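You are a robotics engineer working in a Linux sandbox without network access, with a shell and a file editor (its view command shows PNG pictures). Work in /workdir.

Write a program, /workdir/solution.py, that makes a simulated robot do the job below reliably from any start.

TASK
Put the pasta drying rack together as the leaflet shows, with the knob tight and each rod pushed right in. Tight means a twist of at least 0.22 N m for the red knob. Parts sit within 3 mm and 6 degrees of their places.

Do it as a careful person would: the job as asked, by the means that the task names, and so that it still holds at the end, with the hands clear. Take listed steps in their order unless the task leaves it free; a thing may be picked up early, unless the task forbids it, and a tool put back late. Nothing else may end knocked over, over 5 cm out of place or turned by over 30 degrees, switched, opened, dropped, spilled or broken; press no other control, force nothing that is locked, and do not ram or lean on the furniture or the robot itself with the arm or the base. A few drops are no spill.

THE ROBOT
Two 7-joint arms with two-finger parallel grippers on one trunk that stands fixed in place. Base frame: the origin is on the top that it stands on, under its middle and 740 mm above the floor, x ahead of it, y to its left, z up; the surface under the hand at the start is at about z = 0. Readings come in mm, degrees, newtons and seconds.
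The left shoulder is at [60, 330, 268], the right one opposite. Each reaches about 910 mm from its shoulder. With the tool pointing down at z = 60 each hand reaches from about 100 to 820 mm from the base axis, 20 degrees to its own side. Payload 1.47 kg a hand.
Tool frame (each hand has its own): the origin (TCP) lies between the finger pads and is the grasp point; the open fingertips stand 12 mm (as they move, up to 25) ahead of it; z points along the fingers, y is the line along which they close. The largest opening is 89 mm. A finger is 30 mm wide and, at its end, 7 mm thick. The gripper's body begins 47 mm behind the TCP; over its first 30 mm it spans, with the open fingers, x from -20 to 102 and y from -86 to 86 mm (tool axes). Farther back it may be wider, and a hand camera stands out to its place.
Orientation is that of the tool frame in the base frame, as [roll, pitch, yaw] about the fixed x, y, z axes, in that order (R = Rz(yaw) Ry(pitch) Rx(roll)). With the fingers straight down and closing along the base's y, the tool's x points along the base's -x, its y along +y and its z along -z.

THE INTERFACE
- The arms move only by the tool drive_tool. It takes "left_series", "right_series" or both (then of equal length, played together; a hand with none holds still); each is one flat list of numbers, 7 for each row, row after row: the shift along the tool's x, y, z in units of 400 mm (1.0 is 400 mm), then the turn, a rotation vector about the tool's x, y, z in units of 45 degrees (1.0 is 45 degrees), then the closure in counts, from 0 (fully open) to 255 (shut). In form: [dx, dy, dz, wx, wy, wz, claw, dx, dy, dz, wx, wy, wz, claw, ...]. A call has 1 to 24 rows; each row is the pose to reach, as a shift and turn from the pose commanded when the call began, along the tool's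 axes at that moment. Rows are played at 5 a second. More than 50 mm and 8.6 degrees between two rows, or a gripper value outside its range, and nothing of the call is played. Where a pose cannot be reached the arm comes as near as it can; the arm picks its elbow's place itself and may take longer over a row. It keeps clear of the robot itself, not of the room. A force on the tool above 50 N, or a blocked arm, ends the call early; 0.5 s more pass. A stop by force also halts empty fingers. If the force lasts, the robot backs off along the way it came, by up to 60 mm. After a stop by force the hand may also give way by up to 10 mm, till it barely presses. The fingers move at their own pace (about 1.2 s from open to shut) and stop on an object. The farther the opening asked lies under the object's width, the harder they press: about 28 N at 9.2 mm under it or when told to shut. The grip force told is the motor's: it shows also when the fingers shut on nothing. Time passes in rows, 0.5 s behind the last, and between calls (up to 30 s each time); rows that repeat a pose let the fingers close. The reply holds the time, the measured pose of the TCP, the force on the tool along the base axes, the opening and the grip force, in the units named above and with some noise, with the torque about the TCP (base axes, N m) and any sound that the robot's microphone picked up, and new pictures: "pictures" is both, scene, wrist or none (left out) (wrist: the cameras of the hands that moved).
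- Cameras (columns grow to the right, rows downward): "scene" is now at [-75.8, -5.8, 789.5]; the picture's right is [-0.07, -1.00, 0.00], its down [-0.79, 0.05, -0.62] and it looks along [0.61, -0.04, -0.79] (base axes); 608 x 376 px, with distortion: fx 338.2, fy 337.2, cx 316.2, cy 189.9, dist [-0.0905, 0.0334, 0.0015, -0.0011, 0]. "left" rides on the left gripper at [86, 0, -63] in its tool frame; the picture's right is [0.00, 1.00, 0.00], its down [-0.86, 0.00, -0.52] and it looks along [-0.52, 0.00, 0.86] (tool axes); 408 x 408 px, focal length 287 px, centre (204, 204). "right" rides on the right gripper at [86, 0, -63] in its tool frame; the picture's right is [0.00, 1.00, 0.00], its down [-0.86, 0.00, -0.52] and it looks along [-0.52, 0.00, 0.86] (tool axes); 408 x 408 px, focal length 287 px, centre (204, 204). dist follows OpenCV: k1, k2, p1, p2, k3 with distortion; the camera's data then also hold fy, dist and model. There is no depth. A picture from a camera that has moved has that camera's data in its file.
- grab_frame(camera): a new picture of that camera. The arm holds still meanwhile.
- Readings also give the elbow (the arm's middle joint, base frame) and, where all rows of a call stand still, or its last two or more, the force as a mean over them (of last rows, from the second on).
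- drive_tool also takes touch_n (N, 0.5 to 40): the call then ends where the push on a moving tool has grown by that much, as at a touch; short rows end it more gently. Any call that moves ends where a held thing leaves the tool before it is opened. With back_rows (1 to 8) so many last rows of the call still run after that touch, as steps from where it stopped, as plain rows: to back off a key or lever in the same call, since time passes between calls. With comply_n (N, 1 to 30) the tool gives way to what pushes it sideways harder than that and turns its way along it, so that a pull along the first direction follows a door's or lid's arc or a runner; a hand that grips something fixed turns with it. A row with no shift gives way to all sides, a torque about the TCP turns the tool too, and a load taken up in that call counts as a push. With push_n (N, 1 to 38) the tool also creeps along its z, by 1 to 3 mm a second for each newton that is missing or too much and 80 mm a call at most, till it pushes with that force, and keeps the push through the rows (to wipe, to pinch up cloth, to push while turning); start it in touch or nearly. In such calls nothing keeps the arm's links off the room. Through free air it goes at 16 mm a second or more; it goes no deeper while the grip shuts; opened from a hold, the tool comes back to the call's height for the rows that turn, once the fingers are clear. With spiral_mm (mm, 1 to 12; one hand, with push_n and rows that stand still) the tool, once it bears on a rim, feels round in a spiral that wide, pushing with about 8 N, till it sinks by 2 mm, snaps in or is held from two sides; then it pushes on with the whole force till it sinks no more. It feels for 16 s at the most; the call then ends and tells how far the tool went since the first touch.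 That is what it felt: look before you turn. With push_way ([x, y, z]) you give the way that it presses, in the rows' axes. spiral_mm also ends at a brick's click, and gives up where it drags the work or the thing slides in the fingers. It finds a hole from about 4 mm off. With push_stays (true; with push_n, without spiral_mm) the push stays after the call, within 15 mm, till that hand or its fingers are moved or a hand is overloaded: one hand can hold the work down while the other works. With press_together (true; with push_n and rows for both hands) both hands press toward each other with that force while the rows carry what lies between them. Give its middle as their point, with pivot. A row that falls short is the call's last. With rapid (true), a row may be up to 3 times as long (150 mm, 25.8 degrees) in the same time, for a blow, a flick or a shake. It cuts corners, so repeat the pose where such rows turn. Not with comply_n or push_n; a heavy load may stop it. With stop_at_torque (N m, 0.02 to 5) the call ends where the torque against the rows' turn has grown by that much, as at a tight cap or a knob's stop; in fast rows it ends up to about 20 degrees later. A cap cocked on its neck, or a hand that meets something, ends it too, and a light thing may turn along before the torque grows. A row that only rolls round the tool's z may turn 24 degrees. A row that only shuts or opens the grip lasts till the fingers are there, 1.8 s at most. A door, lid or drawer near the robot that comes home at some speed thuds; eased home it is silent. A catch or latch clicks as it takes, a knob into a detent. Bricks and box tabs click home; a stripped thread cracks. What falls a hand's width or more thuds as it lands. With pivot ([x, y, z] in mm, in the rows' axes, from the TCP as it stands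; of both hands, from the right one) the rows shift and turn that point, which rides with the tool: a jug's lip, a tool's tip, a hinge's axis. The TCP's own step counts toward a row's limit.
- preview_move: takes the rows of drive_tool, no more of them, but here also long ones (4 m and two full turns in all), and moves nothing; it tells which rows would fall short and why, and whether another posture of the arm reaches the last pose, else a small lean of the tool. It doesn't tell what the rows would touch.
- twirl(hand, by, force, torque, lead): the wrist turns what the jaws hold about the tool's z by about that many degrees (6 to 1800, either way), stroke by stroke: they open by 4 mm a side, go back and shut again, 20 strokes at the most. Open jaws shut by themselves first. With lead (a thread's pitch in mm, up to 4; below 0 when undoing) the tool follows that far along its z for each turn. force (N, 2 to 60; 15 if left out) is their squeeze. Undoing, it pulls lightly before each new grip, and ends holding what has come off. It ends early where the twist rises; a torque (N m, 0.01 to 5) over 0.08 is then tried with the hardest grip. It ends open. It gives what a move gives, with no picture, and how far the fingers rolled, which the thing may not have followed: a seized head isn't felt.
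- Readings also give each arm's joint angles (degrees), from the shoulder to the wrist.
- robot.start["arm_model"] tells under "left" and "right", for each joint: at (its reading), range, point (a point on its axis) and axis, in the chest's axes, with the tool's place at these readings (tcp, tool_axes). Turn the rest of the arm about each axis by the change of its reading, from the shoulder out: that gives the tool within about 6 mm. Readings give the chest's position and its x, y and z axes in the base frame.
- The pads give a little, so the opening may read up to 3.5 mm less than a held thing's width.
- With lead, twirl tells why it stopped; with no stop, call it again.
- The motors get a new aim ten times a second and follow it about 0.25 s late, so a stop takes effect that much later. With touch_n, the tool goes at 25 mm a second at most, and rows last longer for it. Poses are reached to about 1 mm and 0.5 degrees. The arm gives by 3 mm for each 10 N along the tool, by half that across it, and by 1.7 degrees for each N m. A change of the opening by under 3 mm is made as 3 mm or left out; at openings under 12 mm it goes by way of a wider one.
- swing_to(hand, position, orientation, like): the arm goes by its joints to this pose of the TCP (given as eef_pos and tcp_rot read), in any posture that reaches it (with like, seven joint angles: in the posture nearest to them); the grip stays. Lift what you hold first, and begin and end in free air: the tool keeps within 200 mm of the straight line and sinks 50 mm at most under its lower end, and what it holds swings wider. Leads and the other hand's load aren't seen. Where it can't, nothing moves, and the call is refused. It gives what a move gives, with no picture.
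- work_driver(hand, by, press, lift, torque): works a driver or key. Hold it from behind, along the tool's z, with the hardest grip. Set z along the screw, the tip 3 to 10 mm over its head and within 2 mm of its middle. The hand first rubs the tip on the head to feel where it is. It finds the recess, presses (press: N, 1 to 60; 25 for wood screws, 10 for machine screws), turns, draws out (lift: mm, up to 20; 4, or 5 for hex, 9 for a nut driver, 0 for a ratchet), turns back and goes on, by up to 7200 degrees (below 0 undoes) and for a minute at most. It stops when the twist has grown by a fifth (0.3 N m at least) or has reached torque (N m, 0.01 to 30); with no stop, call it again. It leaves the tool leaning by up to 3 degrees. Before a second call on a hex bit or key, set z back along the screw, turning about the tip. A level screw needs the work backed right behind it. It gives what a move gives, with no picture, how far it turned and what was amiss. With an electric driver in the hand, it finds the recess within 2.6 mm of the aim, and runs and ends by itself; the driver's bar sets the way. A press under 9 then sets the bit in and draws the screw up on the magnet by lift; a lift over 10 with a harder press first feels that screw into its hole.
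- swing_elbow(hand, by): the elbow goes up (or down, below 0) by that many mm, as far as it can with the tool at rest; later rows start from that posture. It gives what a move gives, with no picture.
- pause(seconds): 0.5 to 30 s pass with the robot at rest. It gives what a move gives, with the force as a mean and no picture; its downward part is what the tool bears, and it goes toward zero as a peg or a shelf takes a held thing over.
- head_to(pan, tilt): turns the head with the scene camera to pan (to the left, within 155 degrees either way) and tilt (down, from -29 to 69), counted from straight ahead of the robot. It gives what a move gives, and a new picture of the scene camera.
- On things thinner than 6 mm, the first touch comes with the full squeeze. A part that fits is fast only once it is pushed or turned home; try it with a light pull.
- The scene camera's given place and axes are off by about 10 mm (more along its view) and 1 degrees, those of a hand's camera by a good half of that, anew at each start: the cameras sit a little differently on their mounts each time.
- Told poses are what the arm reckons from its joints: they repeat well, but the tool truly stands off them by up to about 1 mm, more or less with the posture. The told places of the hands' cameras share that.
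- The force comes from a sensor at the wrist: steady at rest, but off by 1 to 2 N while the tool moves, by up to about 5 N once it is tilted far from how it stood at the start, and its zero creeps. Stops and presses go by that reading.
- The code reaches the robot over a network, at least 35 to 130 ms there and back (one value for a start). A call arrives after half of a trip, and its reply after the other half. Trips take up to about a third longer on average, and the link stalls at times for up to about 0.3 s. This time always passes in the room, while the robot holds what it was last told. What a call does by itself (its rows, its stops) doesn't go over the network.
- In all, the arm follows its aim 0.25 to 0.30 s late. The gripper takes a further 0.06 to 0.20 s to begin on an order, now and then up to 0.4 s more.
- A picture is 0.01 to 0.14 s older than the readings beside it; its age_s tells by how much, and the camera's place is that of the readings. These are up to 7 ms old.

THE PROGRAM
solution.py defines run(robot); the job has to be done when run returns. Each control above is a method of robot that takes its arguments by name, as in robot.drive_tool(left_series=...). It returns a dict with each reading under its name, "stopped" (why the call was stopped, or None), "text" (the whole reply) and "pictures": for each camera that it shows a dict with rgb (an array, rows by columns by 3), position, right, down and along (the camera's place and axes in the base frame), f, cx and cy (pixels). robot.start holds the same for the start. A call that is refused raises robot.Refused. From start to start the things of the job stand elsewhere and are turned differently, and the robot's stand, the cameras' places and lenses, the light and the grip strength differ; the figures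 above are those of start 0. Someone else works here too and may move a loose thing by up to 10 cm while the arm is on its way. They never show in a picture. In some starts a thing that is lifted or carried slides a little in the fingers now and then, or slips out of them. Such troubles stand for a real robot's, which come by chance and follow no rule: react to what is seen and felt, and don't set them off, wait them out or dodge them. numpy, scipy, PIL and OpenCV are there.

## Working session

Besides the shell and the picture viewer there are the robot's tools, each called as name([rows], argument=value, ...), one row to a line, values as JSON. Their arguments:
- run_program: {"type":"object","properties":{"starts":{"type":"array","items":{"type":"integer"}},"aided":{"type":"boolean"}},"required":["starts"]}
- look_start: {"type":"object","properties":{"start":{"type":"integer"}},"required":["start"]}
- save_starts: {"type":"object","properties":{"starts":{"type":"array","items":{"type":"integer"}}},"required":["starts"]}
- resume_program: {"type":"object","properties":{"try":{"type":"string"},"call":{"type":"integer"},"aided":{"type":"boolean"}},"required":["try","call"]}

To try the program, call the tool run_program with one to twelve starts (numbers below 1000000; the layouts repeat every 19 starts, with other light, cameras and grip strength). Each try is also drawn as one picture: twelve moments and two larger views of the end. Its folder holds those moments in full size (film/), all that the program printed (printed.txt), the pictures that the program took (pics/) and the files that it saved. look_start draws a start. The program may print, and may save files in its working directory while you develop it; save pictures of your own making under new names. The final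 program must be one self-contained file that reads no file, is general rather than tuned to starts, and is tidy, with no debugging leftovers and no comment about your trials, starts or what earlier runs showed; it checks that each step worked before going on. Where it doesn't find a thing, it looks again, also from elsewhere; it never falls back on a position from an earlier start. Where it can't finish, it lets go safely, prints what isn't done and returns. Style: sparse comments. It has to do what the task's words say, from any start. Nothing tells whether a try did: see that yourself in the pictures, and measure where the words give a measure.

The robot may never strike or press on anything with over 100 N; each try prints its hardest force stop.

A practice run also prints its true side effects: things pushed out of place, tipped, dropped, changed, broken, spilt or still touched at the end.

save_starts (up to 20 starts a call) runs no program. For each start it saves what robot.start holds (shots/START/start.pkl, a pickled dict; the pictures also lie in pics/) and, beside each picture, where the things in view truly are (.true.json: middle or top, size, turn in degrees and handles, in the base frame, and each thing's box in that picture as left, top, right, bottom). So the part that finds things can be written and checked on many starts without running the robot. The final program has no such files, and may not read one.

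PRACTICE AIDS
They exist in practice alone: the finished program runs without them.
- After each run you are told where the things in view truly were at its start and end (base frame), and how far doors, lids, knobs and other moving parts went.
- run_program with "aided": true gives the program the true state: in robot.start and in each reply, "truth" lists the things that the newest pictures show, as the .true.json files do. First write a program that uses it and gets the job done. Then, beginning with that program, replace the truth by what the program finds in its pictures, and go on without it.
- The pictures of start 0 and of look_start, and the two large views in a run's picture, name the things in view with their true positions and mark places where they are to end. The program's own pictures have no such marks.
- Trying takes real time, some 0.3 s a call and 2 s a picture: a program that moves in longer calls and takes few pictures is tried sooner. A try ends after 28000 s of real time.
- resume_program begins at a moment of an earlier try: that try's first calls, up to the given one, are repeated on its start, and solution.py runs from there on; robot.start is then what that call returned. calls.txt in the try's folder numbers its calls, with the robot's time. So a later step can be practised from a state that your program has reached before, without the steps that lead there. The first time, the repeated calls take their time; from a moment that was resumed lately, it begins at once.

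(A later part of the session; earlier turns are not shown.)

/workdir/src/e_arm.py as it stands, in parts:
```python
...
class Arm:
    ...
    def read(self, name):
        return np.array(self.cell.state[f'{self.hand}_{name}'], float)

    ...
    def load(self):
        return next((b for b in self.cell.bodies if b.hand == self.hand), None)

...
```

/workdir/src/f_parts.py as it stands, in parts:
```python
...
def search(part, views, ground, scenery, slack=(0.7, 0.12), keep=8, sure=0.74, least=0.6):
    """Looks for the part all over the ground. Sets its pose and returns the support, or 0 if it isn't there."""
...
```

```bash
cd /workdir; cat > dev/knobyaw2.py <<'E'
import pickle, sys, glob, re
for d in sys.argv[1:]:
    notes = open(d + '/notes.txt').read()
    v0 = int(re.search(r'\[\d+ v(\d+)\]  knob', notes).group(1)) - 8; last = None
    for f in sorted(glob.glob(d + '/v*.pkl')):
        n = int(f[-7:-4])
        if n < v0: continue
        s = pickle.load(open(f, 'rb'))['state']
        T = {t['name']: t for t in s.get('truth', [])}
        if 'red knob' in T and 'rack post' in T:
            row = [T[k]['yaw'] if k in T else None for k in ('red knob', 'rack post', 'dark hub', 'pale hub', 'brass washer', 'red collar')] + [T['red knob']['centre'][2]]
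            if last is None or abs(row[0] - last[0]) > 1.5 or abs(row[1] - last[1]) > 1.5: print(d, n, s['t'], row); last = row
E
python3 dev/knobyaw2.py runs/043_start{58,70}; grep -n "twirl\| knob\|== 9\|== 10\|== 11" runs/043_start{58,70}/notes.txt | cut -c1-200
```

```text
runs/043_start58 96 569.8 [107.0, 137.0, 137.0, -132.0, 138.0, -133.0, 279.0]
runs/043_start58 102 767.9 [45.0, 135.0, 136.0, -132.0, 137.0, -134.0, 271.0]
runs/043_start58 160 1081.2 [54.0, 135.0, 135.0, -134.0, 136.0, -135.0, 271.0]
runs/043_start70 80 500.4 [-74.0, 90.0, -180.0, 90.0, -114.0, -180.0, 279.0]
runs/043_start70 86 706.9 [-132.0, 88.0, 178.0, 90.0, -116.0, 179.0, 271.0]
runs/043_start70 142 1022.0 [-152.0, 90.0, -179.0, 91.0, -113.0, -179.0, 271.0]
runs/043_start58/notes.txt:12:[51 v21] knob 0.82
runs/043_start58/notes.txt:100:[272 v89] == 8 fitting the knob t=511 real=833 cpu=124 rss=266
runs/043_start58/notes.txt:101:[276 v90] take knob: right cost 3.1 w34 tilt 1 seen 0.60 [-0.85  1.77  0.42 -0.28 -0.63 -0.2 ]
runs/043_start58/notes.txt:106:[290 v94]    0.71/0.79/529: notc 0.84 arch 0.80 post 0.63 pale 0.73 dark 0.86 coll 0.55 wash 0.74 knob 0.61 [ 0.28 -0.32 -0.2   0.23  0.45 -0.18] [ 0.22  0.1  -0.38 -0.1
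runs/043_start58/notes.txt:108:[293 v96]    0.78/0.78/520: notc 0.85 arch 0.82 post 0.67 pale 0.76 dark 0.83 coll 0.61 wash 0.71 knob 0.63 [ 0.15 -0.02  0.45 -0.03 -0.04  0.09] [-0.    0.05 -0.18 -0.2
runs/043_start58/notes.txt:111:[311 v98]    0.78/0.78/456: notc 0.83 arch 0.78 post 0.58 pale 0.75 dark 0.83 coll 0.57 wash 0.74 knob 0.59 [-0.58  0.1  -0.27  0.01 -0.02 -0.06] [-0.17  0.06 -0.36  1.5
runs/043_start58/notes.txt:113:[311 v98] == 9 tightening the knob t=570 real=913 cpu=135 rss=266
runs/043_start58/notes.txt:115:[318 v100]    0.76/0.77/477: notc 0.82 arch 0.76 post 0.84 pale 0.78 dark 0.78 coll 0.60 wash 0.36 knob 0.73 [ 1.11 -0.85 -0.18 -1.62  1.16 -0.03]
runs/043_start58/notes.txt:117:[322 v102]    0.70/0.70/284: notc 0.70 arch 0.25 post 0.82 pale 0.69 dark 0.69 coll 0.00 wash 0.37 knob 0.68 [-2.24  0.04  0.27 -0.09 -0.13  1.6 ]
runs/043_start58/notes.txt:118:[325 v102]  twirl  900.0 -3.3 50.0 [ 0.2 -0.3  0.6]
runs/043_start58/notes.txt:119:[326 v102]  twirl  900.0 -5.4 50.0 [-0.1 -0.7  0.3]
runs/043_start58/notes.txt:120:[327 v102]    ! twirl stopped: the twist at the wrist rose to the torque asked for
runs/043_start58/notes.txt:121:[327 v102]  twirl the twist at the wrist rose to the torque asked for 395.0 -7.0 50.0 [ 0.  -0.7  0.4]
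runs/043_start58/notes.txt:122:[331 v104]    0.54/0.70/275: notc 0.74 arch 0.49 post 0.77 pale 0.76 dark 0.72 coll 0.00 wash 0.40 knob 0.60 [ 0.2   0.61 -0.04  0.24  0.26 -1.33]
runs/043_start58/notes.txt:123:[331 v104]  knob [-0.04  0.01  0.67  0.03 -0.01 -0.7 ]
runs/043_start58/notes.txt:124:[333 v104] == 10 finding the bores t=774 real=1359 cpu=144 rss=266
runs/043_start58/notes.txt:125:[339 v106]    0.79/0.79/1053: notc 0.87 arch 0.83 post 0.78 pale 0.78 dark 0.85 coll 0.67 wash 0.74 knob 0.56 [ 1.52 -1.37 -0.53  0.26  0.04  1.02]
runs/043_start58/notes.txt:128:[339 v106]    0.79/0.79/1054: notc 0.87 arch 0.83 post 0.78 pale 0.78 dark 0.85 coll 0.67 wash 0.74 knob 0.56 [ 0.08 -0.03 -0.03 -0.01 -0.01 -0.21]
runs/043_start58/notes.txt:129:[339 v106] == 11 putting in rod 1 t=784 real=1372 cpu=148 rss=266
runs/043_start58/notes.txt:135:[356 v111]    0.78/0.78/492: notc 0.83 arch 0.82 post 0.79 pale 0.73 dark 0.83 coll 0.66 wash 0.79 knob 0.71 rod  0.80 [-0.64 -0.24 -0.22 -0.16  0.05 -0.39] [ 0.35  0.11
runs/043_start58/notes.txt:137:[360 v112]    0.76/0.76/687: notc 0.77 arch 0.74 post 0.77 pale 0.78 dark 0.84 coll 0.66 wash 0.76 knob 0.58 [ 0.51  0.61 -0.06  0.    0.14 -0.05]
runs/043_start58/notes.txt:140:[364 v114]    0.78/0.77/771: notc 0.84 arch 0.83 post 0.79 pale 0.79 dark 0.83 coll 0.66 wash 0.77 knob 0.66 rod  0.83 [-0.5  -0.39  0.16 -0.04 -0.09  0.02] [ 0.49 -0.03
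runs/043_start58/notes.txt:142:[367 v116]    0.78/0.78/811: notc 0.84 arch 0.82 post 0.81 pale 0.78 dark 0.83 coll 0.65 wash 0.76 knob 0.66 rod  0.81 [ 0.02 -0.02  0.15 -0.01  0.02 -0.01] [ 0.57 -0.06
runs/043_start58/notes.txt:143:[375 v118]    0.75/0.76/433: notc 0.83 arch 0.77 post 0.76 pale 0.80 dark 0.80 coll 0.49 wash 0.72 knob 0.59 rod  0.78 [ 0.77  0.73 -0.07 -0.16  0.01 -0.28] [ 0.17 -0.02
runs/043_start58/notes.txt:154:[398 v125]    0.76/0.76/652: notc 0.82 arch 0.77 post 0.80 pale 0.70 dark 0.83 coll 0.64 wash 0.74 knob 0.61 rod  0.85 [-0.24 -0.7  -0.16  0.25 -0.19  0.14] [ 0.27  0.02
runs/043_start58/notes.txt:156:[401 v126]    0.75/0.75/733: notc 0.81 arch 0.75 post 0.77 pale 0.76 dark 0.85 coll 0.65 wash 0.74 knob 0.54 [-0.01  0.67 -0.2  -0.07  0.16  0.05]
runs/043_start58/notes.txt:159:[405 v128]    0.77/0.77/921: notc 0.82 arch 0.77 post 0.82 pale 0.77 dark 0.83 coll 0.63 wash 0.74 knob 0.57 rod  0.84 [ 0.36 -0.32  0.05  0.04 -0.05 -0.13] [ 0.18  0.02
runs/043_start58/notes.txt:161:[408 v130]    0.77/0.77/939: notc 0.83 arch 0.77 post 0.82 pale 0.77 dark 0.83 coll 0.64 wash 0.75 knob 0.63 rod  0.85 [-0.05  0.32  0.53 -0.04 -0.03 -0.01] [ 0.21  0.03
runs/043_start58/notes.txt:162:[413 v132]    0.77/0.76/532: notc 0.82 arch 0.76 post 0.84 pale 0.83 dark 0.80 coll 0.51 wash 0.72 knob 0.61 rod  0.77 [-0.12 -0.57  0.23  0.01  0.07 -0.01] [ 0.26 -0.07
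runs/043_start58/notes.txt:173:[438 v139]    0.77/0.76/674: notc 0.87 arch 0.79 post 0.78 pale 0.67 dark 0.74 coll 0.57 wash 0.77 knob 0.68 rod  0.80 [ 0.02 -0.18 -0.36 -0.07 -0.05  0.23] [ 0.04  0.15
runs/043_start58/notes.txt:175:[441 v140]    0.74/0.74/763: notc 0.85 arch 0.76 post 0.77 pale 0.70 dark 0.79 coll 0.58 wash 0.81 knob 0.62 [-1.69 -0.55 -0.12  0.25  0.11  0.02]
runs/043_start58/notes.txt:178:[448 v142]    0.75/0.75/941: notc 0.86 arch 0.79 post 0.77 pale 0.70 dark 0.78 coll 0.60 wash 0.77 knob 0.59 rod  0.78 [ 1.46 -0.07  0.18 -0.11 -0.06 -0.32] [ 0.55 -0.2 
runs/043_start58/notes.txt:180:[451 v144]    0.74/0.74/964: notc 0.85 arch 0.78 post 0.76 pale 0.70 dark 0.78 coll 0.60 wash 0.76 knob 0.58 rod  0.78 [ 1.    0.23 -0.14 -0.06  0.11 -0.01] [ 0.93 -0.35
runs/043_start58/notes.txt:181:[458 v146]    0.56/0.73/493: notc 0.84 arch 0.76 post 0.77 pale 0.75 dark 0.80 coll 0.55 wash 0.71 knob 0.49 rod  0.74 [-1.03  0.64 -0.03  0.11  0.04  0.02] [ 0.53 -0.25
runs/043_start58/notes.txt:192:[480 v153]    0.78/0.77/556: notc 0.87 arch 0.79 post 0.79 pale 0.78 dark 0.80 coll 0.50 wash 0.66 knob 0.67 rod  0.70 [-0.39  1.18 -0.38 -0.11 -0.23  0.06] [ 0.14 -0.14
runs/043_start58/notes.txt:194:[483 v154]    0.76/0.77/735: notc 0.83 arch 0.79 post 0.78 pale 0.78 dark 0.85 coll 0.60 wash 0.73 knob 0.58 [-1.63 -0.77 -0.03  0.13  0.15  0.08]
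runs/043_start58/notes.txt:197:[490 v156]    0.76/0.76/804: notc 0.88 arch 0.79 post 0.77 pale 0.75 dark 0.82 coll 0.58 wash 0.69 knob 0.58 rod  0.70 [ 1.34  0.17  0.1   0.02 -0.07 -0.23] [ 0.04 -0.11
runs/043_start58/notes.txt:198:[493 v158]    0.76/0.76/829: notc 0.89 arch 0.77 post 0.79 pale 0.75 dark 0.82 coll 0.57 wash 0.68 knob 0.59 rod  0.74 [ 0.05 -0.15  0.03 -0.03 -0.    0.03] [-0.02  0.05
runs/043_start58/notes.txt:199:[500 v160]    0.72/0.72/381: notc 0.86 arch 0.74 post 0.77 pale 0.71 dark 0.80 coll 0.48 wash 0.68 knob 0.44 rod  0.76 [ 1.05 -0.29  0.1  -0.05 -0.1   0.16] [ 0.11 -0.04
runs/043_start58/notes.txt:210:[522 v167]    0.65/0.79/345: notc 0.86 arch 0.81 post 0.80 pale 0.48 dark 0.78 coll 0.00 wash 0.43 knob 0.69 rod  0.74 [-0.71 -0.8   0.55  0.04 -0.01 -0.25] [ 0.08  0.15
runs/043_start58/notes.txt:212:[526 v168]    0.75/0.75/474: notc 0.78 arch 0.84 post 0.64 pale 0.65 dark 0.82 coll 0.00 wash 0.68 knob 0.65 [-0.74  0.27 -0.47 -0.09  0.16 -1.05]
runs/043_start58/notes.txt:215:[533 v170]    0.76/0.76/671: notc 0.85 arch 0.82 post 0.77 pale 0.69 dark 0.81 coll 0.00 wash 0.77 knob 0.55 rod  0.76 [ 0.45 -0.08  0.47  0.03 -0.05  0.1 ] [ 0.23  0.22
runs/043_start58/notes.txt:217:[536 v172]    0.77/0.76/694: notc 0.83 arch 0.83 post 0.79 pale 0.69 dark 0.83 coll 0.28 wash 0.79 knob 0.57 rod  0.73 [ 0.03 -0.02 -0.01 -0.   -0.02 -0.26] [ 0.17  0.17
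runs/043_start58/notes.txt:218:[541 v174]    0.75/0.75/530: notc 0.82 arch 0.80 post 0.78 pale 0.68 dark 0.82 coll 0.00 wash 0.77 knob 0.45 rod  0.77 [ 1.32 -0.23 -0.    0.11  0.19  0.49] [-0.28  0.02
runs/043_start58/notes.txt:229:[565 v181]    0.73/0.73/551: notc 0.82 arch 0.67 post 0.73 pale 0.75 dark 0.75 coll 0.52 wash 0.73 knob 0.61 rod  0.79 [-2.26 -0.15 -0.59 -0.05 -0.47  0.  ] [ 0.29  0.06
runs/043_start58/notes.txt:231:[569 v182]    0.71/0.72/602: notc 0.82 arch 0.68 post 0.62 pale 0.74 dark 0.78 coll 0.50 wash 0.77 knob 0.57 [ 0.24  0.04  0.07  0.12  0.29 -0.18]
runs/043_start58/notes.txt:234:[573 v184]    0.73/0.73/868: notc 0.84 arch 0.69 post 0.70 pale 0.73 dark 0.79 coll 0.51 wash 0.77 knob 0.50 rod  0.80 [ 0.51 -0.37  0.29  0.03 -0.1  -0.11] [ 0.94  0.01
runs/043_start58/notes.txt:236:[576 v186]    0.73/0.73/885: notc 0.84 arch 0.73 post 0.68 pale 0.74 dark 0.79 coll 0.51 wash 0.76 knob 0.50 rod  0.79 [ 0.36  0.01 -0.08 -0.06  0.   -0.02] [ 0.05  0.12
runs/043_start58/notes.txt:238:[579 v188]    0.73/0.73/887: notc 0.85 arch 0.72 post 0.67 pale 0.74 dark 0.79 coll 0.51 wash 0.76 knob 0.50 rod  0.80 [-0.38  0.07 -0.07  0.01 -0.05  0.  ] [ 0.92  0.09
runs/043_start58/notes.txt:239:[586 v190]    0.72/0.72/615: notc 0.85 arch 0.75 post 0.64 pale 0.65 dark 0.80 coll 0.00 wash 0.72 knob 0.40 rod  0.76 [ 0.61  0.38  0.11 -0.06  0.02  0.18] [-0.93 -0.08
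runs/043_start58/notes.txt:250:[612 v197]    0.73/0.73/510: notc 0.85 arch 0.75 post 0.54 pale 0.61 dark 0.84 coll 0.29 wash 0.69 knob 0.62 rod  0.79 [-1.31 -0.82 -0.12 -0.17  0.06  0.13] [-0.06 -0.26
runs/043_start58/notes.txt:252:[616 v198]    0.72/0.72/637: notc 0.81 arch 0.72 post 0.50 pale 0.76 dark 0.84 coll 0.41 wash 0.75 knob 0.56 [ 0.7   1.51  0.13  0.04  0.11 -0.11]
runs/043_start58/notes.txt:255:[623 v200]    0.74/0.73/782: notc 0.85 arch 0.75 post 0.55 pale 0.72 dark 0.84 coll 0.51 wash 0.76 knob 0.62 rod  0.75 [-0.39 -1.13 -0.06 -0.09 -0.03 -0.09] [-0.23 -0.12
runs/043_start58/notes.txt:257:[626 v202]    0.73/0.74/786: notc 0.84 arch 0.76 post 0.53 pale 0.72 dark 0.83 coll 0.57 wash 0.75 knob 0.65 rod  0.82 [-0.32 -0.75  0.09  0.06  0.03  0.07] [-0.29 -0.01
runs/043_start58/notes.txt:258:[633 v204]    0.49/0.69/411: notc 0.83 arch 0.76 post 0.54 pale 0.71 dark 0.68 coll 0.49 wash 0.70 knob 0.64 rod  0.76 [ 0.71  2.51 -0.13 -0.33  0.02 -0.27] [ 0.25 -0.01
runs/043_start58/notes.txt:269:[657 v211]    0.73/0.73/437: notc 0.84 arch 0.77 post 0.58 pale 0.75 dark 0.81 coll 0.49 wash 0.81 knob 0.51 rod  0.81 [ 0.34 -1.77  0.01  0.54 -0.21 -0.1 ] [ 0.03 -0.21
runs/043_start58/notes.txt:271:[662 v212]    0.70/0.70/540: notc 0.00 arch 0.00 post 0.48 pale 0.77 dark 0.78 coll 0.48 wash 0.78 knob 0.53 [-0.08  1.05 -0.01 -0.1   0.22  0.03]
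runs/043_start58/notes.txt:274:[666 v214]    0.73/0.72/700: notc 0.85 arch 0.76 post 0.60 pale 0.78 dark 0.76 coll 0.57 wash 0.81 knob 0.55 rod  0.85 [ 0.36 -0.79  0.22 -0.   -0.05  0.09] [ 0.07  0.23
runs/043_start58/notes.txt:276:[669 v216]    0.73/0.73/704: notc 0.86 arch 0.76 post 0.78 pale 0.75 dark 0.77 coll 0.55 wash 0.82 knob 0.56 rod  0.80 [ 0.14 -0.19  0.13  0.04  0.04 -0.01] [ 0.1   0.26
runs/043_start58/notes.txt:277:[674 v218]    0.75/0.75/459: notc 0.86 arch 0.79 post 0.78 pale 0.76 dark 0.71 coll 0.53 wash 0.76 knob 0.63 rod  0.69 [ 0.71  0.49 -0.01 -0.07  0.02  0.32] [-0.09  0.21
runs/043_start58/notes.txt:283:[685 v222]    0.77/0.76/870: notc 0.87 arch 0.75 post 0.80 pale 0.77 dark 0.79 coll 0.62 wash 0.78 knob 0.59 [-0.4   0.08 -0.19  0.1  -0.01  1.36]
runs/043_start58/notes.txt:284:[691 v224]    0.77/0.76/1478: notc 0.85 arch 0.76 post 0.78 pale 0.75 dark 0.78 coll 0.62 wash 0.77 knob 0.63 [-0.28  0.11  0.05 -0.02 -0.06 -0.03]
runs/043_start58/notes.txt:285:[691 v224]    0.78/0.78/1430: notc 0.86 arch 0.81 post 0.81 pale 0.70 dark 0.79 coll 0.64 wash 0.77 knob 0.62 rod  0.78 rod  0.87 rod  0.86 rod  0.76 rod  0.82 rod  0.86
runs/043_start58/notes.txt:289:[707 v226]    0.76/0.76/930: notc 0.85 arch 0.81 post 0.75 pale 0.77 dark 0.77 coll 0.70 wash 0.76 knob 0.53 [ 0.23  0.13  0.16  0.04 -0.01  1.66]
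runs/043_start58/notes.txt:290:[713 v228]    0.76/0.76/1567: notc 0.83 arch 0.79 post 0.76 pale 0.75 dark 0.78 coll 0.70 wash 0.75 knob 0.61 [-0.13  0.09 -0.01 -0.02 -0.02 -0.15]
runs/043_start58/notes.txt:291:[713 v228]    0.77/0.77/1523: notc 0.86 arch 0.82 post 0.80 pale 0.73 dark 0.77 coll 0.70 wash 0.73 knob 0.61 rod  0.76 rod  0.84 rod  0.84 rod  0.74 rod  0.84 rod  0.87
runs/043_start58/notes.txt:294:[716 v229]    0.76/0.76/856: notc 0.82 arch 0.78 post 0.80 pale 0.69 dark 0.75 coll 0.50 wash 0.49 knob 0.68 rod  0.75 rod  0.84 rod  0.85 rod  0.72 rod  0.83 rod  0.85 
runs/043_start58/notes.txt:297:[723 v230]    0.74/0.74/882: notc 0.83 arch 0.78 post 0.78 pale 0.73 dark 0.75 coll 0.50 wash 0.49 knob 0.67 rod  0.78 rod  0.84 rod  0.86 rod  0.71 rod  0.84 rod  0.85 
runs/043_start58/notes.txt:300:[734 v231]    0.76/0.76/899: notc 0.82 arch 0.78 post 0.83 pale 0.71 dark 0.74 coll 0.42 wash 0.49 knob 0.66 rod  0.75 rod  0.84 rod  0.85 rod  0.71 rod  0.81 rod  0.85 
runs/043_start58/notes.txt:303:[743 v232]    0.75/0.74/650: notc 0.81 arch 0.78 post 0.78 pale 0.63 dark 0.75 coll 0.00 wash 0.49 knob 0.67 rod  0.78 rod  0.84 rod  0.85 rod  0.51 rod  0.85 rod  0.85 
runs/043_start58/notes.txt:306:[752 v233]    0.73/0.73/933: notc 0.79 arch 0.75 post 0.74 pale 0.59 dark 0.77 coll 0.35 wash 0.65 knob 0.68 rod  0.76 rod  0.72 rod  0.81 rod  0.71 rod  0.82 rod  0.84 
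runs/043_start58/notes.txt:309:[760 v235]    0.76/0.78/829: notc 0.88 arch 0.85 post 0.79 pale 0.79 dark 0.78 coll 0.68 wash 0.73 knob 0.55 [0.12 0.53 0.39 0.07 0.15 0.65]
runs/043_start58/notes.txt:310:[766 v237]    0.76/0.76/1452: notc 0.85 arch 0.78 post 0.78 pale 0.76 dark 0.79 coll 0.68 wash 0.73 knob 0.61 [-0.2   0.07 -0.08 -0.01 -0.05  0.27]
runs/043_start58/notes.txt:311:[766 v237]    0.77/0.77/1449: notc 0.86 arch 0.81 post 0.81 pale 0.75 dark 0.78 coll 0.68 wash 0.74 knob 0.60 rod  0.75 rod  0.84 rod  0.86 rod  0.74 rod  0.84 rod  0.87
runs/043_start70/notes.txt:11:[29 v13] knob 0.85
runs/043_start70/notes.txt:94:[251 v73] == 8 fitting the knob t=450 real=812 cpu=121 rss=318
runs/043_start70/notes.txt:95:[255 v74] take knob: right cost 5.3 w34 tilt 25 seen 0.72 [-0.95  0.17 -0.48 -0.12 -0.17 -0.17]
runs/043_start70/notes.txt:100:[269 v78]    0.75/0.75/360: notc 0.70 arch 0.76 post 0.47 pale 0.76 dark 0.84 coll 0.56 wash 0.63 knob 0.58 [ 0.3   0.36 -0.1  -0.3  -0.2   0.22] [ 0.06 -0.06 -0.01 -0.0
runs/043_start70/notes.txt:101:[272 v80]    0.74/0.74/361: notc 0.76 arch 0.78 post 0.45 pale 0.73 dark 0.80 coll 0.57 wash 0.67 knob 0.51 [-0.15  0.08  0.1   0.04 -0.01  0.09] [-0.4  -0.27 -0.13  0.4
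runs/043_start70/notes.txt:103:[283 v82]    0.78/0.78/397: notc 0.78 arch 0.75 post 0.30 pale 0.77 dark 0.85 coll 0.59 wash 0.68 knob 0.61 [-0.03  0.29 -0.26 -0.14 -0.02 -0.07] [-0.38  1.2  -1.22  0.6
runs/043_start70/notes.txt:105:[283 v82] == 9 tightening the knob t=500 real=889 cpu=130 rss=318
runs/043_start70/notes.txt:107:[290 v84]    0.70/0.70/484: notc 0.78 arch 0.73 post 0.77 pale 0.71 dark 0.75 coll 0.55 wash 0.38 knob 0.55 [-0.19  0.65  0.59 -0.63 -0.21  1.03]
runs/043_start70/notes.txt:109:[294 v86]    0.65/0.66/276: notc 0.54 arch 0.64 post 0.78 pale 0.64 dark 0.67 coll 0.00 wash 0.39 knob 0.56 [-1.16 -0.38  0.26  0.   -0.25  1.51]
runs/043_start70/notes.txt:110:[302 v86]  twirl  900.0 -1.6 49.1 [-0.2 -0.9  0. ]
runs/043_start70/notes.txt:111:[303 v86]  twirl  900.0 -4.4 49.1 [-0.5 -0.9 -0.1]
runs/043_start70/notes.txt:112:[304 v86]    ! twirl stopped: the twist at the wrist rose to the torque asked for
runs/043_start70/notes.txt:113:[304 v86]  twirl the twist at the wrist rose to the torque asked for 413.0 -4.7 49.6 [-0.6 -1.  -0.3]
runs/043_start70/notes.txt:114:[308 v88]    0.61/0.61/288: notc 0.38 arch 0.53 post 0.72 pale 0.61 dark 0.70 coll 0.00 wash 0.34 knob 0.53 [ 0.66  0.88  0.79 -0.1   0.21 -0.29]
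runs/043_start70/notes.txt:115:[308 v88]  knob [ 0.1  -0.16  0.15  0.18 -0.11  0.81]
runs/043_start70/notes.txt:116:[310 v88] == 10 finding the bores t=713 real=1350 cpu=140 rss=318
runs/043_start70/notes.txt:117:[316 v90]    0.73/0.73/1061: notc 0.86 arch 0.76 post 0.73 pale 0.80 dark 0.72 coll 0.67 wash 0.61 knob 0.47 [ 0.19 -0.64  0.27  0.03 -0.27 -1.72]
runs/043_start70/notes.txt:120:[316 v90]    0.73/0.73/1060: notc 0.86 arch 0.76 post 0.74 pale 0.80 dark 0.72 coll 0.67 wash 0.61 knob 0.47 [ 0.03 -0.03  0.03 -0.   -0.   -0.03]
runs/043_start70/notes.txt:121:[316 v90] == 11 putting in rod 1 t=726 real=1368 cpu=145 rss=318
runs/043_start70/notes.txt:127:[330 v95]    0.71/0.71/634: notc 0.78 arch 0.74 post 0.79 pale 0.67 dark 0.70 coll 0.46 wash 0.66 knob 0.62 rod  0.67 [-0.29  0.4  -0.12 -0.05 -0.06  0.08] [-0.26 -0.41 
runs/043_start70/notes.txt:129:[334 v96]    0.69/0.69/803: notc 0.75 arch 0.70 post 0.74 pale 0.71 dark 0.74 coll 0.52 wash 0.69 knob 0.56 [-1.72 -0.85 -0.21  0.07  0.    0.05]
runs/043_start70/notes.txt:132:[339 v98]    0.68/0.68/945: notc 0.78 arch 0.74 post 0.77 pale 0.71 dark 0.65 coll 0.56 wash 0.59 knob 0.58 rod  0.67 [ 1.52  0.69  0.01 -0.11  0.03 -0.26] [-0.18 -0.01 
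runs/043_start70/notes.txt:134:[342 v100]    0.68/0.68/951: notc 0.79 arch 0.71 post 0.77 pale 0.71 dark 0.65 coll 0.56 wash 0.58 knob 0.57 rod  0.65 [ 0.02  0.09 -0.08 -0.02 -0.02 -0.29] [ 0.05  0.04
runs/043_start70/notes.txt:135:[347 v102]    0.63/0.63/467: notc 0.74 arch 0.69 post 0.67 pale 0.74 dark 0.60 coll 0.53 wash 0.44 knob 0.48 rod  0.65 [ 0.17 -0.81  0.05  0.16 -0.03 -0.18] [ 0.09  0.03
runs/043_start70/notes.txt:146:[371 v109]    0.74/0.73/651: notc 0.74 arch 0.76 post 0.76 pale 0.75 dark 0.80 coll 0.61 wash 0.69 knob 0.57 rod  0.69 [-0.38 -0.31 -0.03  0.08 -0.04  0.29] [-0.14 -0.04
runs/043_start70/notes.txt:148:[374 v110]    0.76/0.76/800: notc 0.77 arch 0.78 post 0.78 pale 0.79 dark 0.86 coll 0.67 wash 0.74 knob 0.56 [ 0.14  0.73 -0.05 -0.14  0.05  0.08]
runs/043_start70/notes.txt:151:[378 v112]    0.73/0.73/939: notc 0.73 arch 0.75 post 0.76 pale 0.80 dark 0.78 coll 0.68 wash 0.68 knob 0.56 rod  0.70 [ 0.08 -0.15  0.18  0.03 -0.01 -0.1 ] [-0.24 -0.04
runs/043_start70/notes.txt:152:[381 v114]    0.73/0.73/952: notc 0.72 arch 0.75 post 0.76 pale 0.79 dark 0.78 coll 0.69 wash 0.66 knob 0.55 rod  0.74 [ 0.02  0.07 -0.02 -0.02  0.01 -0.01] [ 0.09 -0.  
runs/043_start70/notes.txt:153:[386 v116]    0.67/0.67/480: notc 0.66 arch 0.68 post 0.62 pale 0.79 dark 0.74 coll 0.55 wash 0.60 knob 0.47 rod  0.68 [ 0.97  1.4   0.06 -0.2   0.15  0.2 ] [ 0.16  0.01
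runs/043_start70/notes.txt:164:[409 v123]    0.70/0.70/468: notc 0.83 arch 0.79 post 0.73 pale 0.66 dark 0.68 coll 0.48 wash 0.62 knob 0.52 rod  0.66 [-0.18  0.09 -0.41  0.07 -0.1  -1.04] [-0.07 -0.09
runs/043_start70/notes.txt:166:[414 v124]    0.65/0.65/639: notc 0.75 arch 0.66 post 0.65 pale 0.66 dark 0.71 coll 0.52 wash 0.69 knob 0.50 [ 0.12 -1.67  0.02  0.17  0.05  0.14]
runs/043_start70/notes.txt:169:[418 v126]    0.67/0.66/756: notc 0.82 arch 0.80 post 0.73 pale 0.68 dark 0.68 coll 0.53 wash 0.55 knob 0.49 rod  0.67 [-0.12  0.69  0.36 -0.   -0.05  0.19] [ 0.02  0.01
runs/043_start70/notes.txt:170:[421 v128]    0.67/0.67/783: notc 0.81 arch 0.78 post 0.76 pale 0.68 dark 0.67 coll 0.53 wash 0.56 knob 0.50 rod  0.69 [-0.5  -0.59  0.11  0.03 -0.08  0.04] [-0.    0.21
runs/043_start70/notes.txt:171:[426 v130]    0.66/0.66/469: notc 0.80 arch 0.74 post 0.80 pale 0.71 dark 0.63 coll 0.50 wash 0.47 knob 0.50 rod  0.69 [ 0.95  0.58  0.02 -0.04 -0.03  0.28] [-0.11  0.01
runs/043_start70/notes.txt:184:[462 v137]    0.66/0.67/399: notc 0.80 arch 0.75 post 0.69 pale 0.55 dark 0.69 coll 0.00 wash 0.54 knob 0.30 rod  0.74 [-0.08 -0.43 -0.28  0.13  0.14  0.46] [ 0.1  -0.01
runs/043_start70/notes.txt:186:[466 v138]    0.63/0.63/531: notc 0.74 arch 0.72 post 0.23 pale 0.69 dark 0.74 coll 0.45 wash 0.65 knob 0.39 [ 0.37 -0.64 -0.03 -0.08 -0.07 -0.01]
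runs/043_start70/notes.txt:189:[471 v140]    0.63/0.62/698: notc 0.79 arch 0.75 post 0.69 pale 0.67 dark 0.67 coll 0.51 wash 0.51 knob 0.36 rod  0.74 [-0.33  0.75  0.02 -0.    0.03 -0.28] [ 0.07  0.12
runs/043_start70/notes.txt:191:[474 v142]    0.64/0.64/713: notc 0.76 arch 0.73 post 0.72 pale 0.69 dark 0.68 coll 0.53 wash 0.54 knob 0.36 rod  0.76 [-0.05  0.04  0.15 -0.01 -0.   -0.16] [-0.04  0.08
runs/043_start70/notes.txt:192:[482 v144]    0.66/0.67/482: notc 0.79 arch 0.74 post 0.83 pale 0.65 dark 0.67 coll 0.55 wash 0.51 knob 0.52 rod  0.64 [-0.68  0.73  0.1  -0.15 -0.06  2.06] [ 0.25  0.11
runs/043_start70/notes.txt:194:[485 v146]    0.39/0.67/485: notc 0.77 arch 0.73 post 0.83 pale 0.69 dark 0.66 coll 0.58 wash 0.47 knob 0.52 rod  0.67 [-3.19  1.28  0.22 -0.2   0.47  0.38] [ 0.49 -0.06
runs/043_start70/notes.txt:205:[508 v153]    0.76/0.78/375: notc 0.82 arch 0.81 post 0.79 pale 0.16 dark 0.82 coll 0.00 wash 0.00 knob 0.71 rod  0.80 [-1.7  -1.38 -0.5   0.35 -0.44 -1.43] [-0.05  0.  
runs/043_start70/notes.txt:207:[513 v154]    0.68/0.68/459: notc 0.71 arch 0.75 post 0.49 pale 0.65 dark 0.77 coll 0.00 wash 0.67 knob 0.59 [-0.59 -0.19  0.18 -0.02 -0.03  1.  ]
runs/043_start70/notes.txt:210:[518 v156]    0.72/0.72/706: notc 0.81 arch 0.81 post 0.73 pale 0.60 dark 0.75 coll 0.00 wash 0.64 knob 0.52 rod  0.78 [ 0.27  0.27 -0.41 -0.04  0.01  0.31] [-0.1   0.01
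runs/043_start70/notes.txt:212:[521 v158]    0.71/0.71/709: notc 0.77 arch 0.80 post 0.75 pale 0.58 dark 0.73 coll 0.00 wash 0.62 knob 0.54 rod  0.74 [-0.03 -0.06  0.07  0.04 -0.06 -0.55] [ 0.04  0.  
runs/043_start70/notes.txt:213:[524 v160]    0.70/0.70/711: notc 0.78 arch 0.81 post 0.71 pale 0.61 dark 0.72 coll 0.00 wash 0.63 knob 0.52 rod  0.77 [ 0.06 -0.01 -0.14 -0.02  0.12  0.03] [-0.25 -0.02
runs/043_start70/notes.txt:214:[529 v162]    0.70/0.71/592: notc 0.78 arch 0.80 post 0.73 pale 0.65 dark 0.72 coll 0.00 wash 0.64 knob 0.42 rod  0.70 [ 0.77 -0.66 -0.11  0.14  0.11 -0.1 ] [ 0.03  0.03
runs/043_start70/notes.txt:225:[557 v169]    0.69/0.69/417: notc 0.74 arch 0.76 post 0.37 pale 0.57 dark 0.80 coll 0.25 wash 0.50 knob 0.54 rod  0.76 [-0.07  0.97  0.28 -0.25 -0.02  0.  ] [ 0.17  0.03
runs/043_start70/notes.txt:227:[561 v170]    0.71/0.71/580: notc 0.76 arch 0.79 post 0.43 pale 0.66 dark 0.86 coll 0.47 wash 0.78 knob 0.54 [-0.2   0.05 -0.13  0.12 -0.06  0.84]
runs/043_start70/notes.txt:230:[565 v172]    0.69/0.69/702: notc 0.75 arch 0.77 post 0.37 pale 0.65 dark 0.79 coll 0.56 wash 0.60 knob 0.51 rod  0.78 [-0.23 -0.05  0.35 -0.15 -0.02 -0.57] [ 0.05  0.09
runs/043_start70/notes.txt:232:[568 v174]    0.69/0.69/713: notc 0.76 arch 0.77 post 0.35 pale 0.66 dark 0.78 coll 0.51 wash 0.62 knob 0.50 rod  0.79 [ 0.09 -0.09  0.    0.04  0.05  0.01] [ 0.03  0.08
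runs/043_start70/notes.txt:233:[575 v176]    0.68/0.68/467: notc 0.75 arch 0.75 post 0.46 pale 0.68 dark 0.74 coll 0.52 wash 0.59 knob 0.54 rod  0.63 [-0.92  0.15  0.08 -0.03 -0.1   0.17] [ 0.05  0.1 
runs/043_start70/notes.txt:244:[601 v183]    0.77/0.77/420: notc 0.83 arch 0.82 post 0.83 pale 0.40 dark 0.74 coll 0.00 wash 0.35 knob 0.68 rod  0.63 [ 0.77  0.28 -0.44  0.15 -0.04 -2.27] [-0.16 -0.09
runs/043_start70/notes.txt:246:[606 v184]    0.64/0.65/453: notc 0.77 arch 0.77 post 0.28 pale 0.57 dark 0.70 coll 0.37 wash 0.62 knob 0.53 [-0.14 -0.76 -0.03 -0.05  0.06  1.3 ]
runs/043_start70/notes.txt:249:[611 v186]    0.70/0.69/681: notc 0.82 arch 0.82 post 0.82 pale 0.64 dark 0.67 coll 0.50 wash 0.49 knob 0.56 rod  0.63 [-0.04  0.37  0.21  0.04 -0.1  -0.05] [-0.26 -0.1 
runs/043_start70/notes.txt:250:[614 v188]    0.70/0.70/692: notc 0.82 arch 0.80 post 0.82 pale 0.62 dark 0.67 coll 0.48 wash 0.51 knob 0.57 rod  0.69 [ 0.21  0.23  0.15 -0.01  0.07 -0.17] [ 0.08 -0.01
runs/043_start70/notes.txt:251:[619 v190]    0.67/0.67/533: notc 0.84 arch 0.77 post 0.77 pale 0.62 dark 0.61 coll 0.47 wash 0.48 knob 0.48 rod  0.76 [ 0.39  0.43  0.02 -0.08  0.12  0.35] [-0.22  0.02
runs/043_start70/notes.txt:262:[645 v197]    0.65/0.66/343: notc 0.70 arch 0.81 post 0.21 pale 0.52 dark 0.73 coll 0.00 wash 0.25 knob 0.44 rod  0.63 [-1.49 -0.69 -0.36  0.09 -0.34 -0.53] [-0.38 -0.23
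runs/043_start70/notes.txt:264:[649 v198]    0.59/0.59/457: notc 0.65 arch 0.74 post 0.13 pale 0.60 dark 0.71 coll 0.38 wash 0.60 knob 0.44 [ 1.54 -0.69 -0.1   0.01  0.23  0.36]
runs/043_start70/notes.txt:267:[653 v200]    0.63/0.62/616: notc 0.76 arch 0.80 post 0.07 pale 0.62 dark 0.68 coll 0.51 wash 0.43 knob 0.49 rod  0.63 [-1.01  0.4   0.29  0.01 -0.15  0.56] [ 0.12 -0.29
runs/043_start70/notes.txt:269:[656 v202]    0.64/0.64/612: notc 0.72 arch 0.78 post 0.09 pale 0.63 dark 0.70 coll 0.52 wash 0.49 knob 0.51 rod  0.63 [ 0.13  0.03  0.18 -0.04  0.01 -0.56] [ 0.4  -0.19
runs/043_start70/notes.txt:271:[659 v204]    0.63/0.63/619: notc 0.69 arch 0.78 post 0.01 pale 0.61 dark 0.69 coll 0.45 wash 0.46 knob 0.50 rod  0.61 [-0.14 -0.03  0.06  0.02  0.   -0.16] [ 0.74 -0.27
runs/043_start70/notes.txt:272:[667 v206]    0.66/0.65/449: notc 0.79 arch 0.76 post 0.00 pale 0.65 dark 0.67 coll 0.51 wash 0.53 knob 0.52 rod  0.61 [-0.55  0.22  0.16 -0.05 -0.14  0.04] [ 0.5  -0.12
runs/043_start70/notes.txt:278:[679 v210]    0.72/0.72/945: notc 0.78 arch 0.78 post 0.76 pale 0.77 dark 0.66 coll 0.63 wash 0.66 knob 0.55 [ 1.3  -0.53 -0.22  0.06  0.25 -0.51]
runs/043_start70/notes.txt:279:[684 v212]    0.73/0.73/1564: notc 0.77 arch 0.77 post 0.77 pale 0.71 dark 0.72 coll 0.63 wash 0.67 knob 0.64 [-0.04  0.1   0.03 -0.02  0.02  0.33]
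runs/043_start70/notes.txt:280:[684 v212]    0.73/0.73/1561: notc 0.79 arch 0.78 post 0.78 pale 0.70 dark 0.72 coll 0.63 wash 0.68 knob 0.64 rod  0.81 rod  0.78 rod  0.80 rod  0.83 rod  0.81 rod  0.86
runs/043_start70/notes.txt:284:[700 v214]    0.73/0.73/977: notc 0.81 arch 0.78 post 0.78 pale 0.79 dark 0.68 coll 0.69 wash 0.63 knob 0.55 [ 0.02  0.13  0.15  0.    0.05 -0.73]
runs/043_start70/notes.txt:285:[705 v216]    0.73/0.73/1601: notc 0.79 arch 0.78 post 0.77 pale 0.71 dark 0.72 coll 0.68 wash 0.64 knob 0.63 [-0.07 -0.05 -0.04  0.01  0.03  0.14]
runs/043_start70/notes.txt:286:[705 v216]    0.73/0.73/1596: notc 0.80 arch 0.78 post 0.77 pale 0.69 dark 0.73 coll 0.70 wash 0.67 knob 0.62 rod  0.81 rod  0.81 rod  0.81 rod  0.75 rod  0.81 rod  0.85
runs/043_start70/notes.txt:289:[708 v217]    0.73/0.73/901: notc 0.78 arch 0.77 post 0.75 pale 0.58 dark 0.75 coll 0.00 wash 0.50 knob 0.70 rod  0.78 rod  0.81 rod  0.84 rod  0.81 rod  0.83 rod  0.85 
runs/043_start70/notes.txt:292:[717 v218]    0.72/0.72/928: notc 0.76 arch 0.76 post 0.73 pale 0.63 dark 0.75 coll 0.45 wash 0.50 knob 0.70 rod  0.74 rod  0.81 rod  0.84 rod  0.80 rod  0.82 rod  0.85 
runs/043_start70/notes.txt:295:[730 v219]    0.73/0.73/911: notc 0.76 arch 0.77 post 0.74 pale 0.59 dark 0.75 coll 0.00 wash 0.51 knob 0.69 rod  0.77 rod  0.81 rod  0.80 rod  0.80 rod  0.83 rod  0.84 
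runs/043_start70/notes.txt:298:[739 v220]    0.71/0.71/666: notc 0.73 arch 0.77 post 0.73 pale 0.45 dark 0.75 coll 0.00 wash 0.51 knob 0.70 rod  0.82 rod  0.66 rod  0.84 rod  0.84 rod  0.83 rod  0.86 
runs/043_start70/notes.txt:301:[748 v221]    0.71/0.71/663: notc 0.73 arch 0.77 post 0.73 pale 0.45 dark 0.75 coll 0.00 wash 0.50 knob 0.70 rod  0.76 rod  0.63 rod  0.85 rod  0.81 rod  0.81 rod  0.85 
runs/043_start70/notes.txt:304:[755 v222]    0.71/0.71/935: notc 0.76 arch 0.76 post 0.74 pale 0.54 dark 0.78 coll 0.41 wash 0.51 knob 0.69 rod  0.78 rod  0.81 rod  0.69 rod  0.79 rod  0.83 rod  0.80 
runs/043_start70/notes.txt:307:[767 v223]    0.70/0.70/918: notc 0.73 arch 0.76 post 0.64 pale 0.60 dark 0.75 coll 0.38 wash 0.51 knob 0.70 rod  0.76 rod  0.80 rod  0.77 rod  0.80 rod  0.83 rod  0.85 
runs/043_start70/notes.txt:310:[778 v225]    0.72/0.71/918: notc 0.83 arch 0.78 post 0.75 pale 0.76 dark 0.64 coll 0.65 wash 0.61 knob 0.51 [ 0.16  0.31 -0.32  0.04 -0.11 -0.75]
runs/043_start70/notes.txt:311:[783 v227]    0.72/0.72/1539: notc 0.81 arch 0.77 post 0.74 pale 0.69 dark 0.72 coll 0.63 wash 0.66 knob 0.60 [-0.    0.03 -0.02 -0.01  0.03  0.85]
runs/043_start70/notes.txt:312:[783 v227]    0.72/0.72/1537: notc 0.81 arch 0.77 post 0.72 pale 0.68 dark 0.72 coll 0.64 wash 0.67 knob 0.60 rod  0.86 rod  0.79 rod  0.80 rod  0.83 rod  0.80 rod  0.85
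```

```bash
cd /workdir; cat dev/lg.py | head -30; sed -n 193,203p runs/043_start58/notes.txt | cut -c1-110; echo; sed -n 185,196p runs/043_start70/notes.txt | cut -c1-110; grep -n "TOP_HOLDS\|SIDE_HOLDS" -A3 src/g_grasp.py | cut -c1-170
```

```text
"""lg.py run a b : short log"""
import sys,re,glob
d=glob.glob(f'/workdir/runs/{sys.argv[1]}')[0]; a,b=int(sys.argv[2]),int(sys.argv[3])
txt=open(d+'/log.txt').read()
for m in re.finditer(r'^(\d+) (\w+) (\{.*?\}) v(\d+)\n(.*?)(?=^\d+ \w+ \{|\Z)',txt,re.S|re.M):
    n=int(m[1])
    if a<=n<=b:
        f=dict(re.findall(r'^([\w ,]+): (.*)$',m[5],re.M))
        c=lambda k:f.get(k,'').replace(' ','')
        print(n,m[2][:6],m[3][:28] if m[2]!='swing_to' else m[3][9:16],'t',f.get('t'),'L',c('left_eef_pos'),c('left_contact_force'),c('left_width'),'R',c('right_eef_pos'),c('right_contact_force'),c('right_width'),'|',f.get('stopped','')[:60],f.get('heard',''))
[482 v153]  team [-0.33 -0.37 -0.87] aide [ 0.17  0.69 -0.71] -104
[483 v154]    0.76/0.77/735: notc 0.83 arch 0.79 post 0.78 pale 0.78 dark 0.85 coll 0.60 wash 0.73 knob 0.58 [
[488 v154]  hold None 33.2 [-0.4 -0.5  0.3]
[490 v156]  width 9.5 in hand 0.67 0.62 [ 0.29  0.04  0.36  0.02  1.3  -0.23]
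[490 v156]    0.76/0.76/804: notc 0.88 arch 0.79 post 0.77 pale 0.75 dark 0.82 coll 0.58 wash 0.69 knob 0.58 r
[493 v158]    0.76/0.76/829: notc 0.89 arch 0.77 post 0.79 pale 0.75 dark 0.82 coll 0.57 wash 0.68 knob 0.59 r
[500 v160]    0.72/0.72/381: notc 0.86 arch 0.74 post 0.77 pale 0.71 dark 0.80 coll 0.48 wash 0.68 knob 0.44 r
[500 v160]  in True felt -0.3 [-0.21  0.03  0.95] [-0.2  0.5 -0.6]
[501 v160]  drooped False [ 0.1  1.7 -0.2]
[505 v162]  rod 0.80
[507 v162]  sits [ 3.07 -1.2   0.92  0.52  1.97  0.  ]

[465 v137]  team [-0.02 -0.86 -0.5 ] aide [-0.34  0.62 -0.71] -62
[466 v138]    0.63/0.63/531: notc 0.74 arch 0.72 post 0.23 pale 0.69 dark 0.74 coll 0.45 wash 0.65 knob 0.39 [
[469 v138]  hold None 34.0 [-1.6  0.3 -0.6]
[471 v140]  width 9.5 in hand 0.73 0.69 [-0.01  0.    0.24  0.01  0.16 -0.04]
[471 v140]    0.63/0.62/698: notc 0.79 arch 0.75 post 0.69 pale 0.67 dark 0.67 coll 0.51 wash 0.51 knob 0.36 r
[474 v142]  width 9.5 in hand 0.78 0.73 [-0.07 -0.24  0.5   0.21  0.15  0.02]
[474 v142]    0.64/0.64/713: notc 0.76 arch 0.73 post 0.72 pale 0.69 dark 0.68 coll 0.53 wash 0.54 knob 0.36 r
[482 v144]    0.66/0.67/482: notc 0.79 arch 0.74 post 0.83 pale 0.65 dark 0.67 coll 0.55 wash 0.51 knob 0.52 r
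[482 v144]  in True felt 6.0 [-0.2   0.02  6.64] [ 1.8 -0.6 -0.6]
[485 v146]    0.39/0.67/485: notc 0.77 arch 0.73 post 0.83 pale 0.69 dark 0.66 coll 0.58 wash 0.47 knob 0.52 r
[485 v146]  in True felt -3.2 [-0.04  0.34  1.31] [ 1.4  0.8 -0.5]
[486 v146]  drooped False [ 1.2  1.1 -0.8]
76:SIDE_HOLDS = [grip((0, 0, POST_SHOULDER + 13), yaw, pitch, 14, 72, OPEN, cost)
77-              for yaw in range(0, 360, 20) for pitch, cost in ((85, 0), (70, 0.3), (-85, 0), (-70, 0.3))]
78:TOP_HOLDS = [grip((0, 0, 258), yaw, pitch, beyond, 34, 56, abs(pitch) / 60)
79-             for yaw in range(0, 360, 30) for pitch, beyond in ((0, 15), (25, 9.5), (-25, 9.5), (-45, 6))]
80-# Round the outer end of a rod in its bore.
81-FORKS = [g._replace(T=turn(EY, -90) @ g.T) for g in (pinch((56, 0, 0), yaw, pitch, 9, 11, 32) for yaw in (0, 180) for pitch in (0, 20, -20, 40))]
```

```bash
cd /workdir; python3 dev/lg.py 043_start58 486 503 | cut -c1-200; echo; python3 dev/lg.py 043_start70 467 476 | cut -c1-200; grep -A22 "^472 " runs/043_start70/log.txt | grep -v "^pic\|joint\|elbow" | cut -c1-200
```

```text
486 drive_ {} t 1056.0 L [364.4,153.8,189.3] [0.1,1.3,-0.1] 9.5 R [471.7,26.7,272.4] [0.0,-0.6,0.0] 56.0 |  
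487 drive_ {} t 1057.0 L [364.4,153.8,189.3] [0.2,1.1,-0.1] 9.5 R [470.9,26.6,273.3] [0.0,-0.5,0.2] 56.0 |  
488 drive_ {} t 1058.7 L [364.4,153.8,189.3] [0.2,1.0,0.0] 9.5 R [470.8,26.6,273.1] [-0.4,-0.5,0.3] 33.2 |  
489 grab_f {'camera': 'left'} t None L    R    |  
490 grab_f {'camera': 'right'} t None L    R    |  
491 drive_ {} t 1063.0 L [383.2,136.8,188.5] [0.0,1.2,0.0] 9.5 R [470.8,26.6,273.1] [-0.2,-0.5,0.1] 33.2 |  
492 grab_f {'camera': 'left'} t None L    R    |  
493 grab_f {'camera': 'right'} t None L    R    |  
494 drive_ {} t 1066.4 L [386.5,134.9,189.5] [0.1,1.2,0.2] 9.5 R [470.8,26.6,273.1] [-0.3,-0.5,0.1] 33.2 |  
495 drive_ {} t 1067.5 L [386.0,133.5,188.3] [-0.2,1.3,0.1] 9.5 R [470.8,26.6,273.1] [-0.4,-0.6,0.1] 33.2 |  
496 drive_ {} t 1068.5 L [385.6,134.9,189.3] [0.1,1.3,0.0] 9.5 R [470.9,26.6,273.1] [-0.2,-0.4,0.1] 33.2 |  
497 drive_ {'touch_n': 6} t 1071.4 L [396.1,124.8,189.0] [-1.3,0.6,-0.4] 9.5 R [471.1,26.6,273.1] [0.6,-0.4,0.3] 33.2 |  
498 drive_ {'touch_n': 4} t 1074.2 L [404.6,117.0,189.0] [-0.2,0.5,-0.6] 9.5 R [471.8,26.1,272.8] [0.5,-0.5,-0.1] 33.2 |  
499 grab_f {'camera': 'left'} t None L    R    |  
500 grab_f {'camera': 'right'} t None L    R    |  
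501 drive_ {'touch_n': 3} t 1077.0 L [404.4,117.8,186.4] [0.1,1.7,-0.2] 9.5 R [471.7,25.7,273.8] [-0.4,-0.9,2.9] 33.5 |  
502 drive_ {} t 1078.5 L [404.4,118.0,186.3] [-0.1,1.0,0.2] 23.5 R [471.8,25.8,273.8] [0.0,-0.5,2.8] 33.5 |  
503 drive_ {'touch_n': 8} t 1081.2 L [419.1,137.2,229.6] [0.0,1.0,-0.3] 23.5 R [471.8,25.8,273.8] [-0.2,-0.6,2.9] 33.5 |  

467 drive_ {'touch_n': 4} t 1002.9 L [669.7,10.6,184.0] [1.6,-1.3,0.2] 9.5 R [516.0,-14.6,272.5] [-1.5,0.3,-0.5] 56.4 |  
468 drive_ {} t 1004.0 L [669.7,10.6,184.0] [1.8,-1.4,0.2] 9.5 R [516.5,-15.4,272.1] [-1.4,0.4,-0.5] 56.4 |  
469 drive_ {} t 1005.6 L [669.7,10.6,184.0] [1.6,-1.3,0.1] 9.5 R [516.3,-15.2,271.9] [-1.6,0.3,-0.6] 34.0 |  
470 grab_f {'camera': 'left'} t None L    R    |  
471 grab_f {'camera': 'right'} t None L    R    |  
472 drive_ {} t 1009.8 L [643.3,11.7,183.0] [1.5,-1.5,0.7] 9.5 R [516.3,-15.1,271.9] [-1.6,0.4,-0.4] 34.0 |  
473 grab_f {'camera': 'left'} t None L    R    |  
474 grab_f {'camera': 'right'} t None L    R    |  
475 drive_ {} t 1014.2 L [640.3,10.7,183.7] [1.7,-1.0,0.8] 9.5 R [516.6,-15.3,272.6] [-1.5,0.2,1.0] 33.7 |  
476 drive_ {} t 1015.2 L [639.5,11.5,182.3] [1.1,-1.6,0.2] 9.5 R [516.5,-15.3,272.6] [-1.3,0.1,1.6] 33.7 |  
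472 drive_tool {} v140
t: 1009.8
left_eef_pos: [643.3, 11.7, 183.0]
left_tcp_rot: [119.7, 0.1, -0.7]
left_contact_force: [1.5, -1.5, 0.7]
left_ft_torque: [0.3, 0.04, -0.24]
left_width: 9.5
left_finger_force: 27.8
right_eef_pos: [516.3, -15.1, 271.9]
right_tcp_rot: [-179.9, 45.1, -60.9]
right_contact_force: [-1.6, 0.4, -0.4]
right_ft_torque: [-0.01, -0.19, -0.12]
right_width: 34.0
right_finger_force: 27.7
chest position: [0.1, 0.1, 268.1]
chest axes: [[1.0, 0.0, 0.0], [0.0, 1.0, 0.0], [0.0, 0.0, 1.0]]
head pan, tilt: [0.0, 57.1]
473 grab_frame {'camera': 'left'} v140
```

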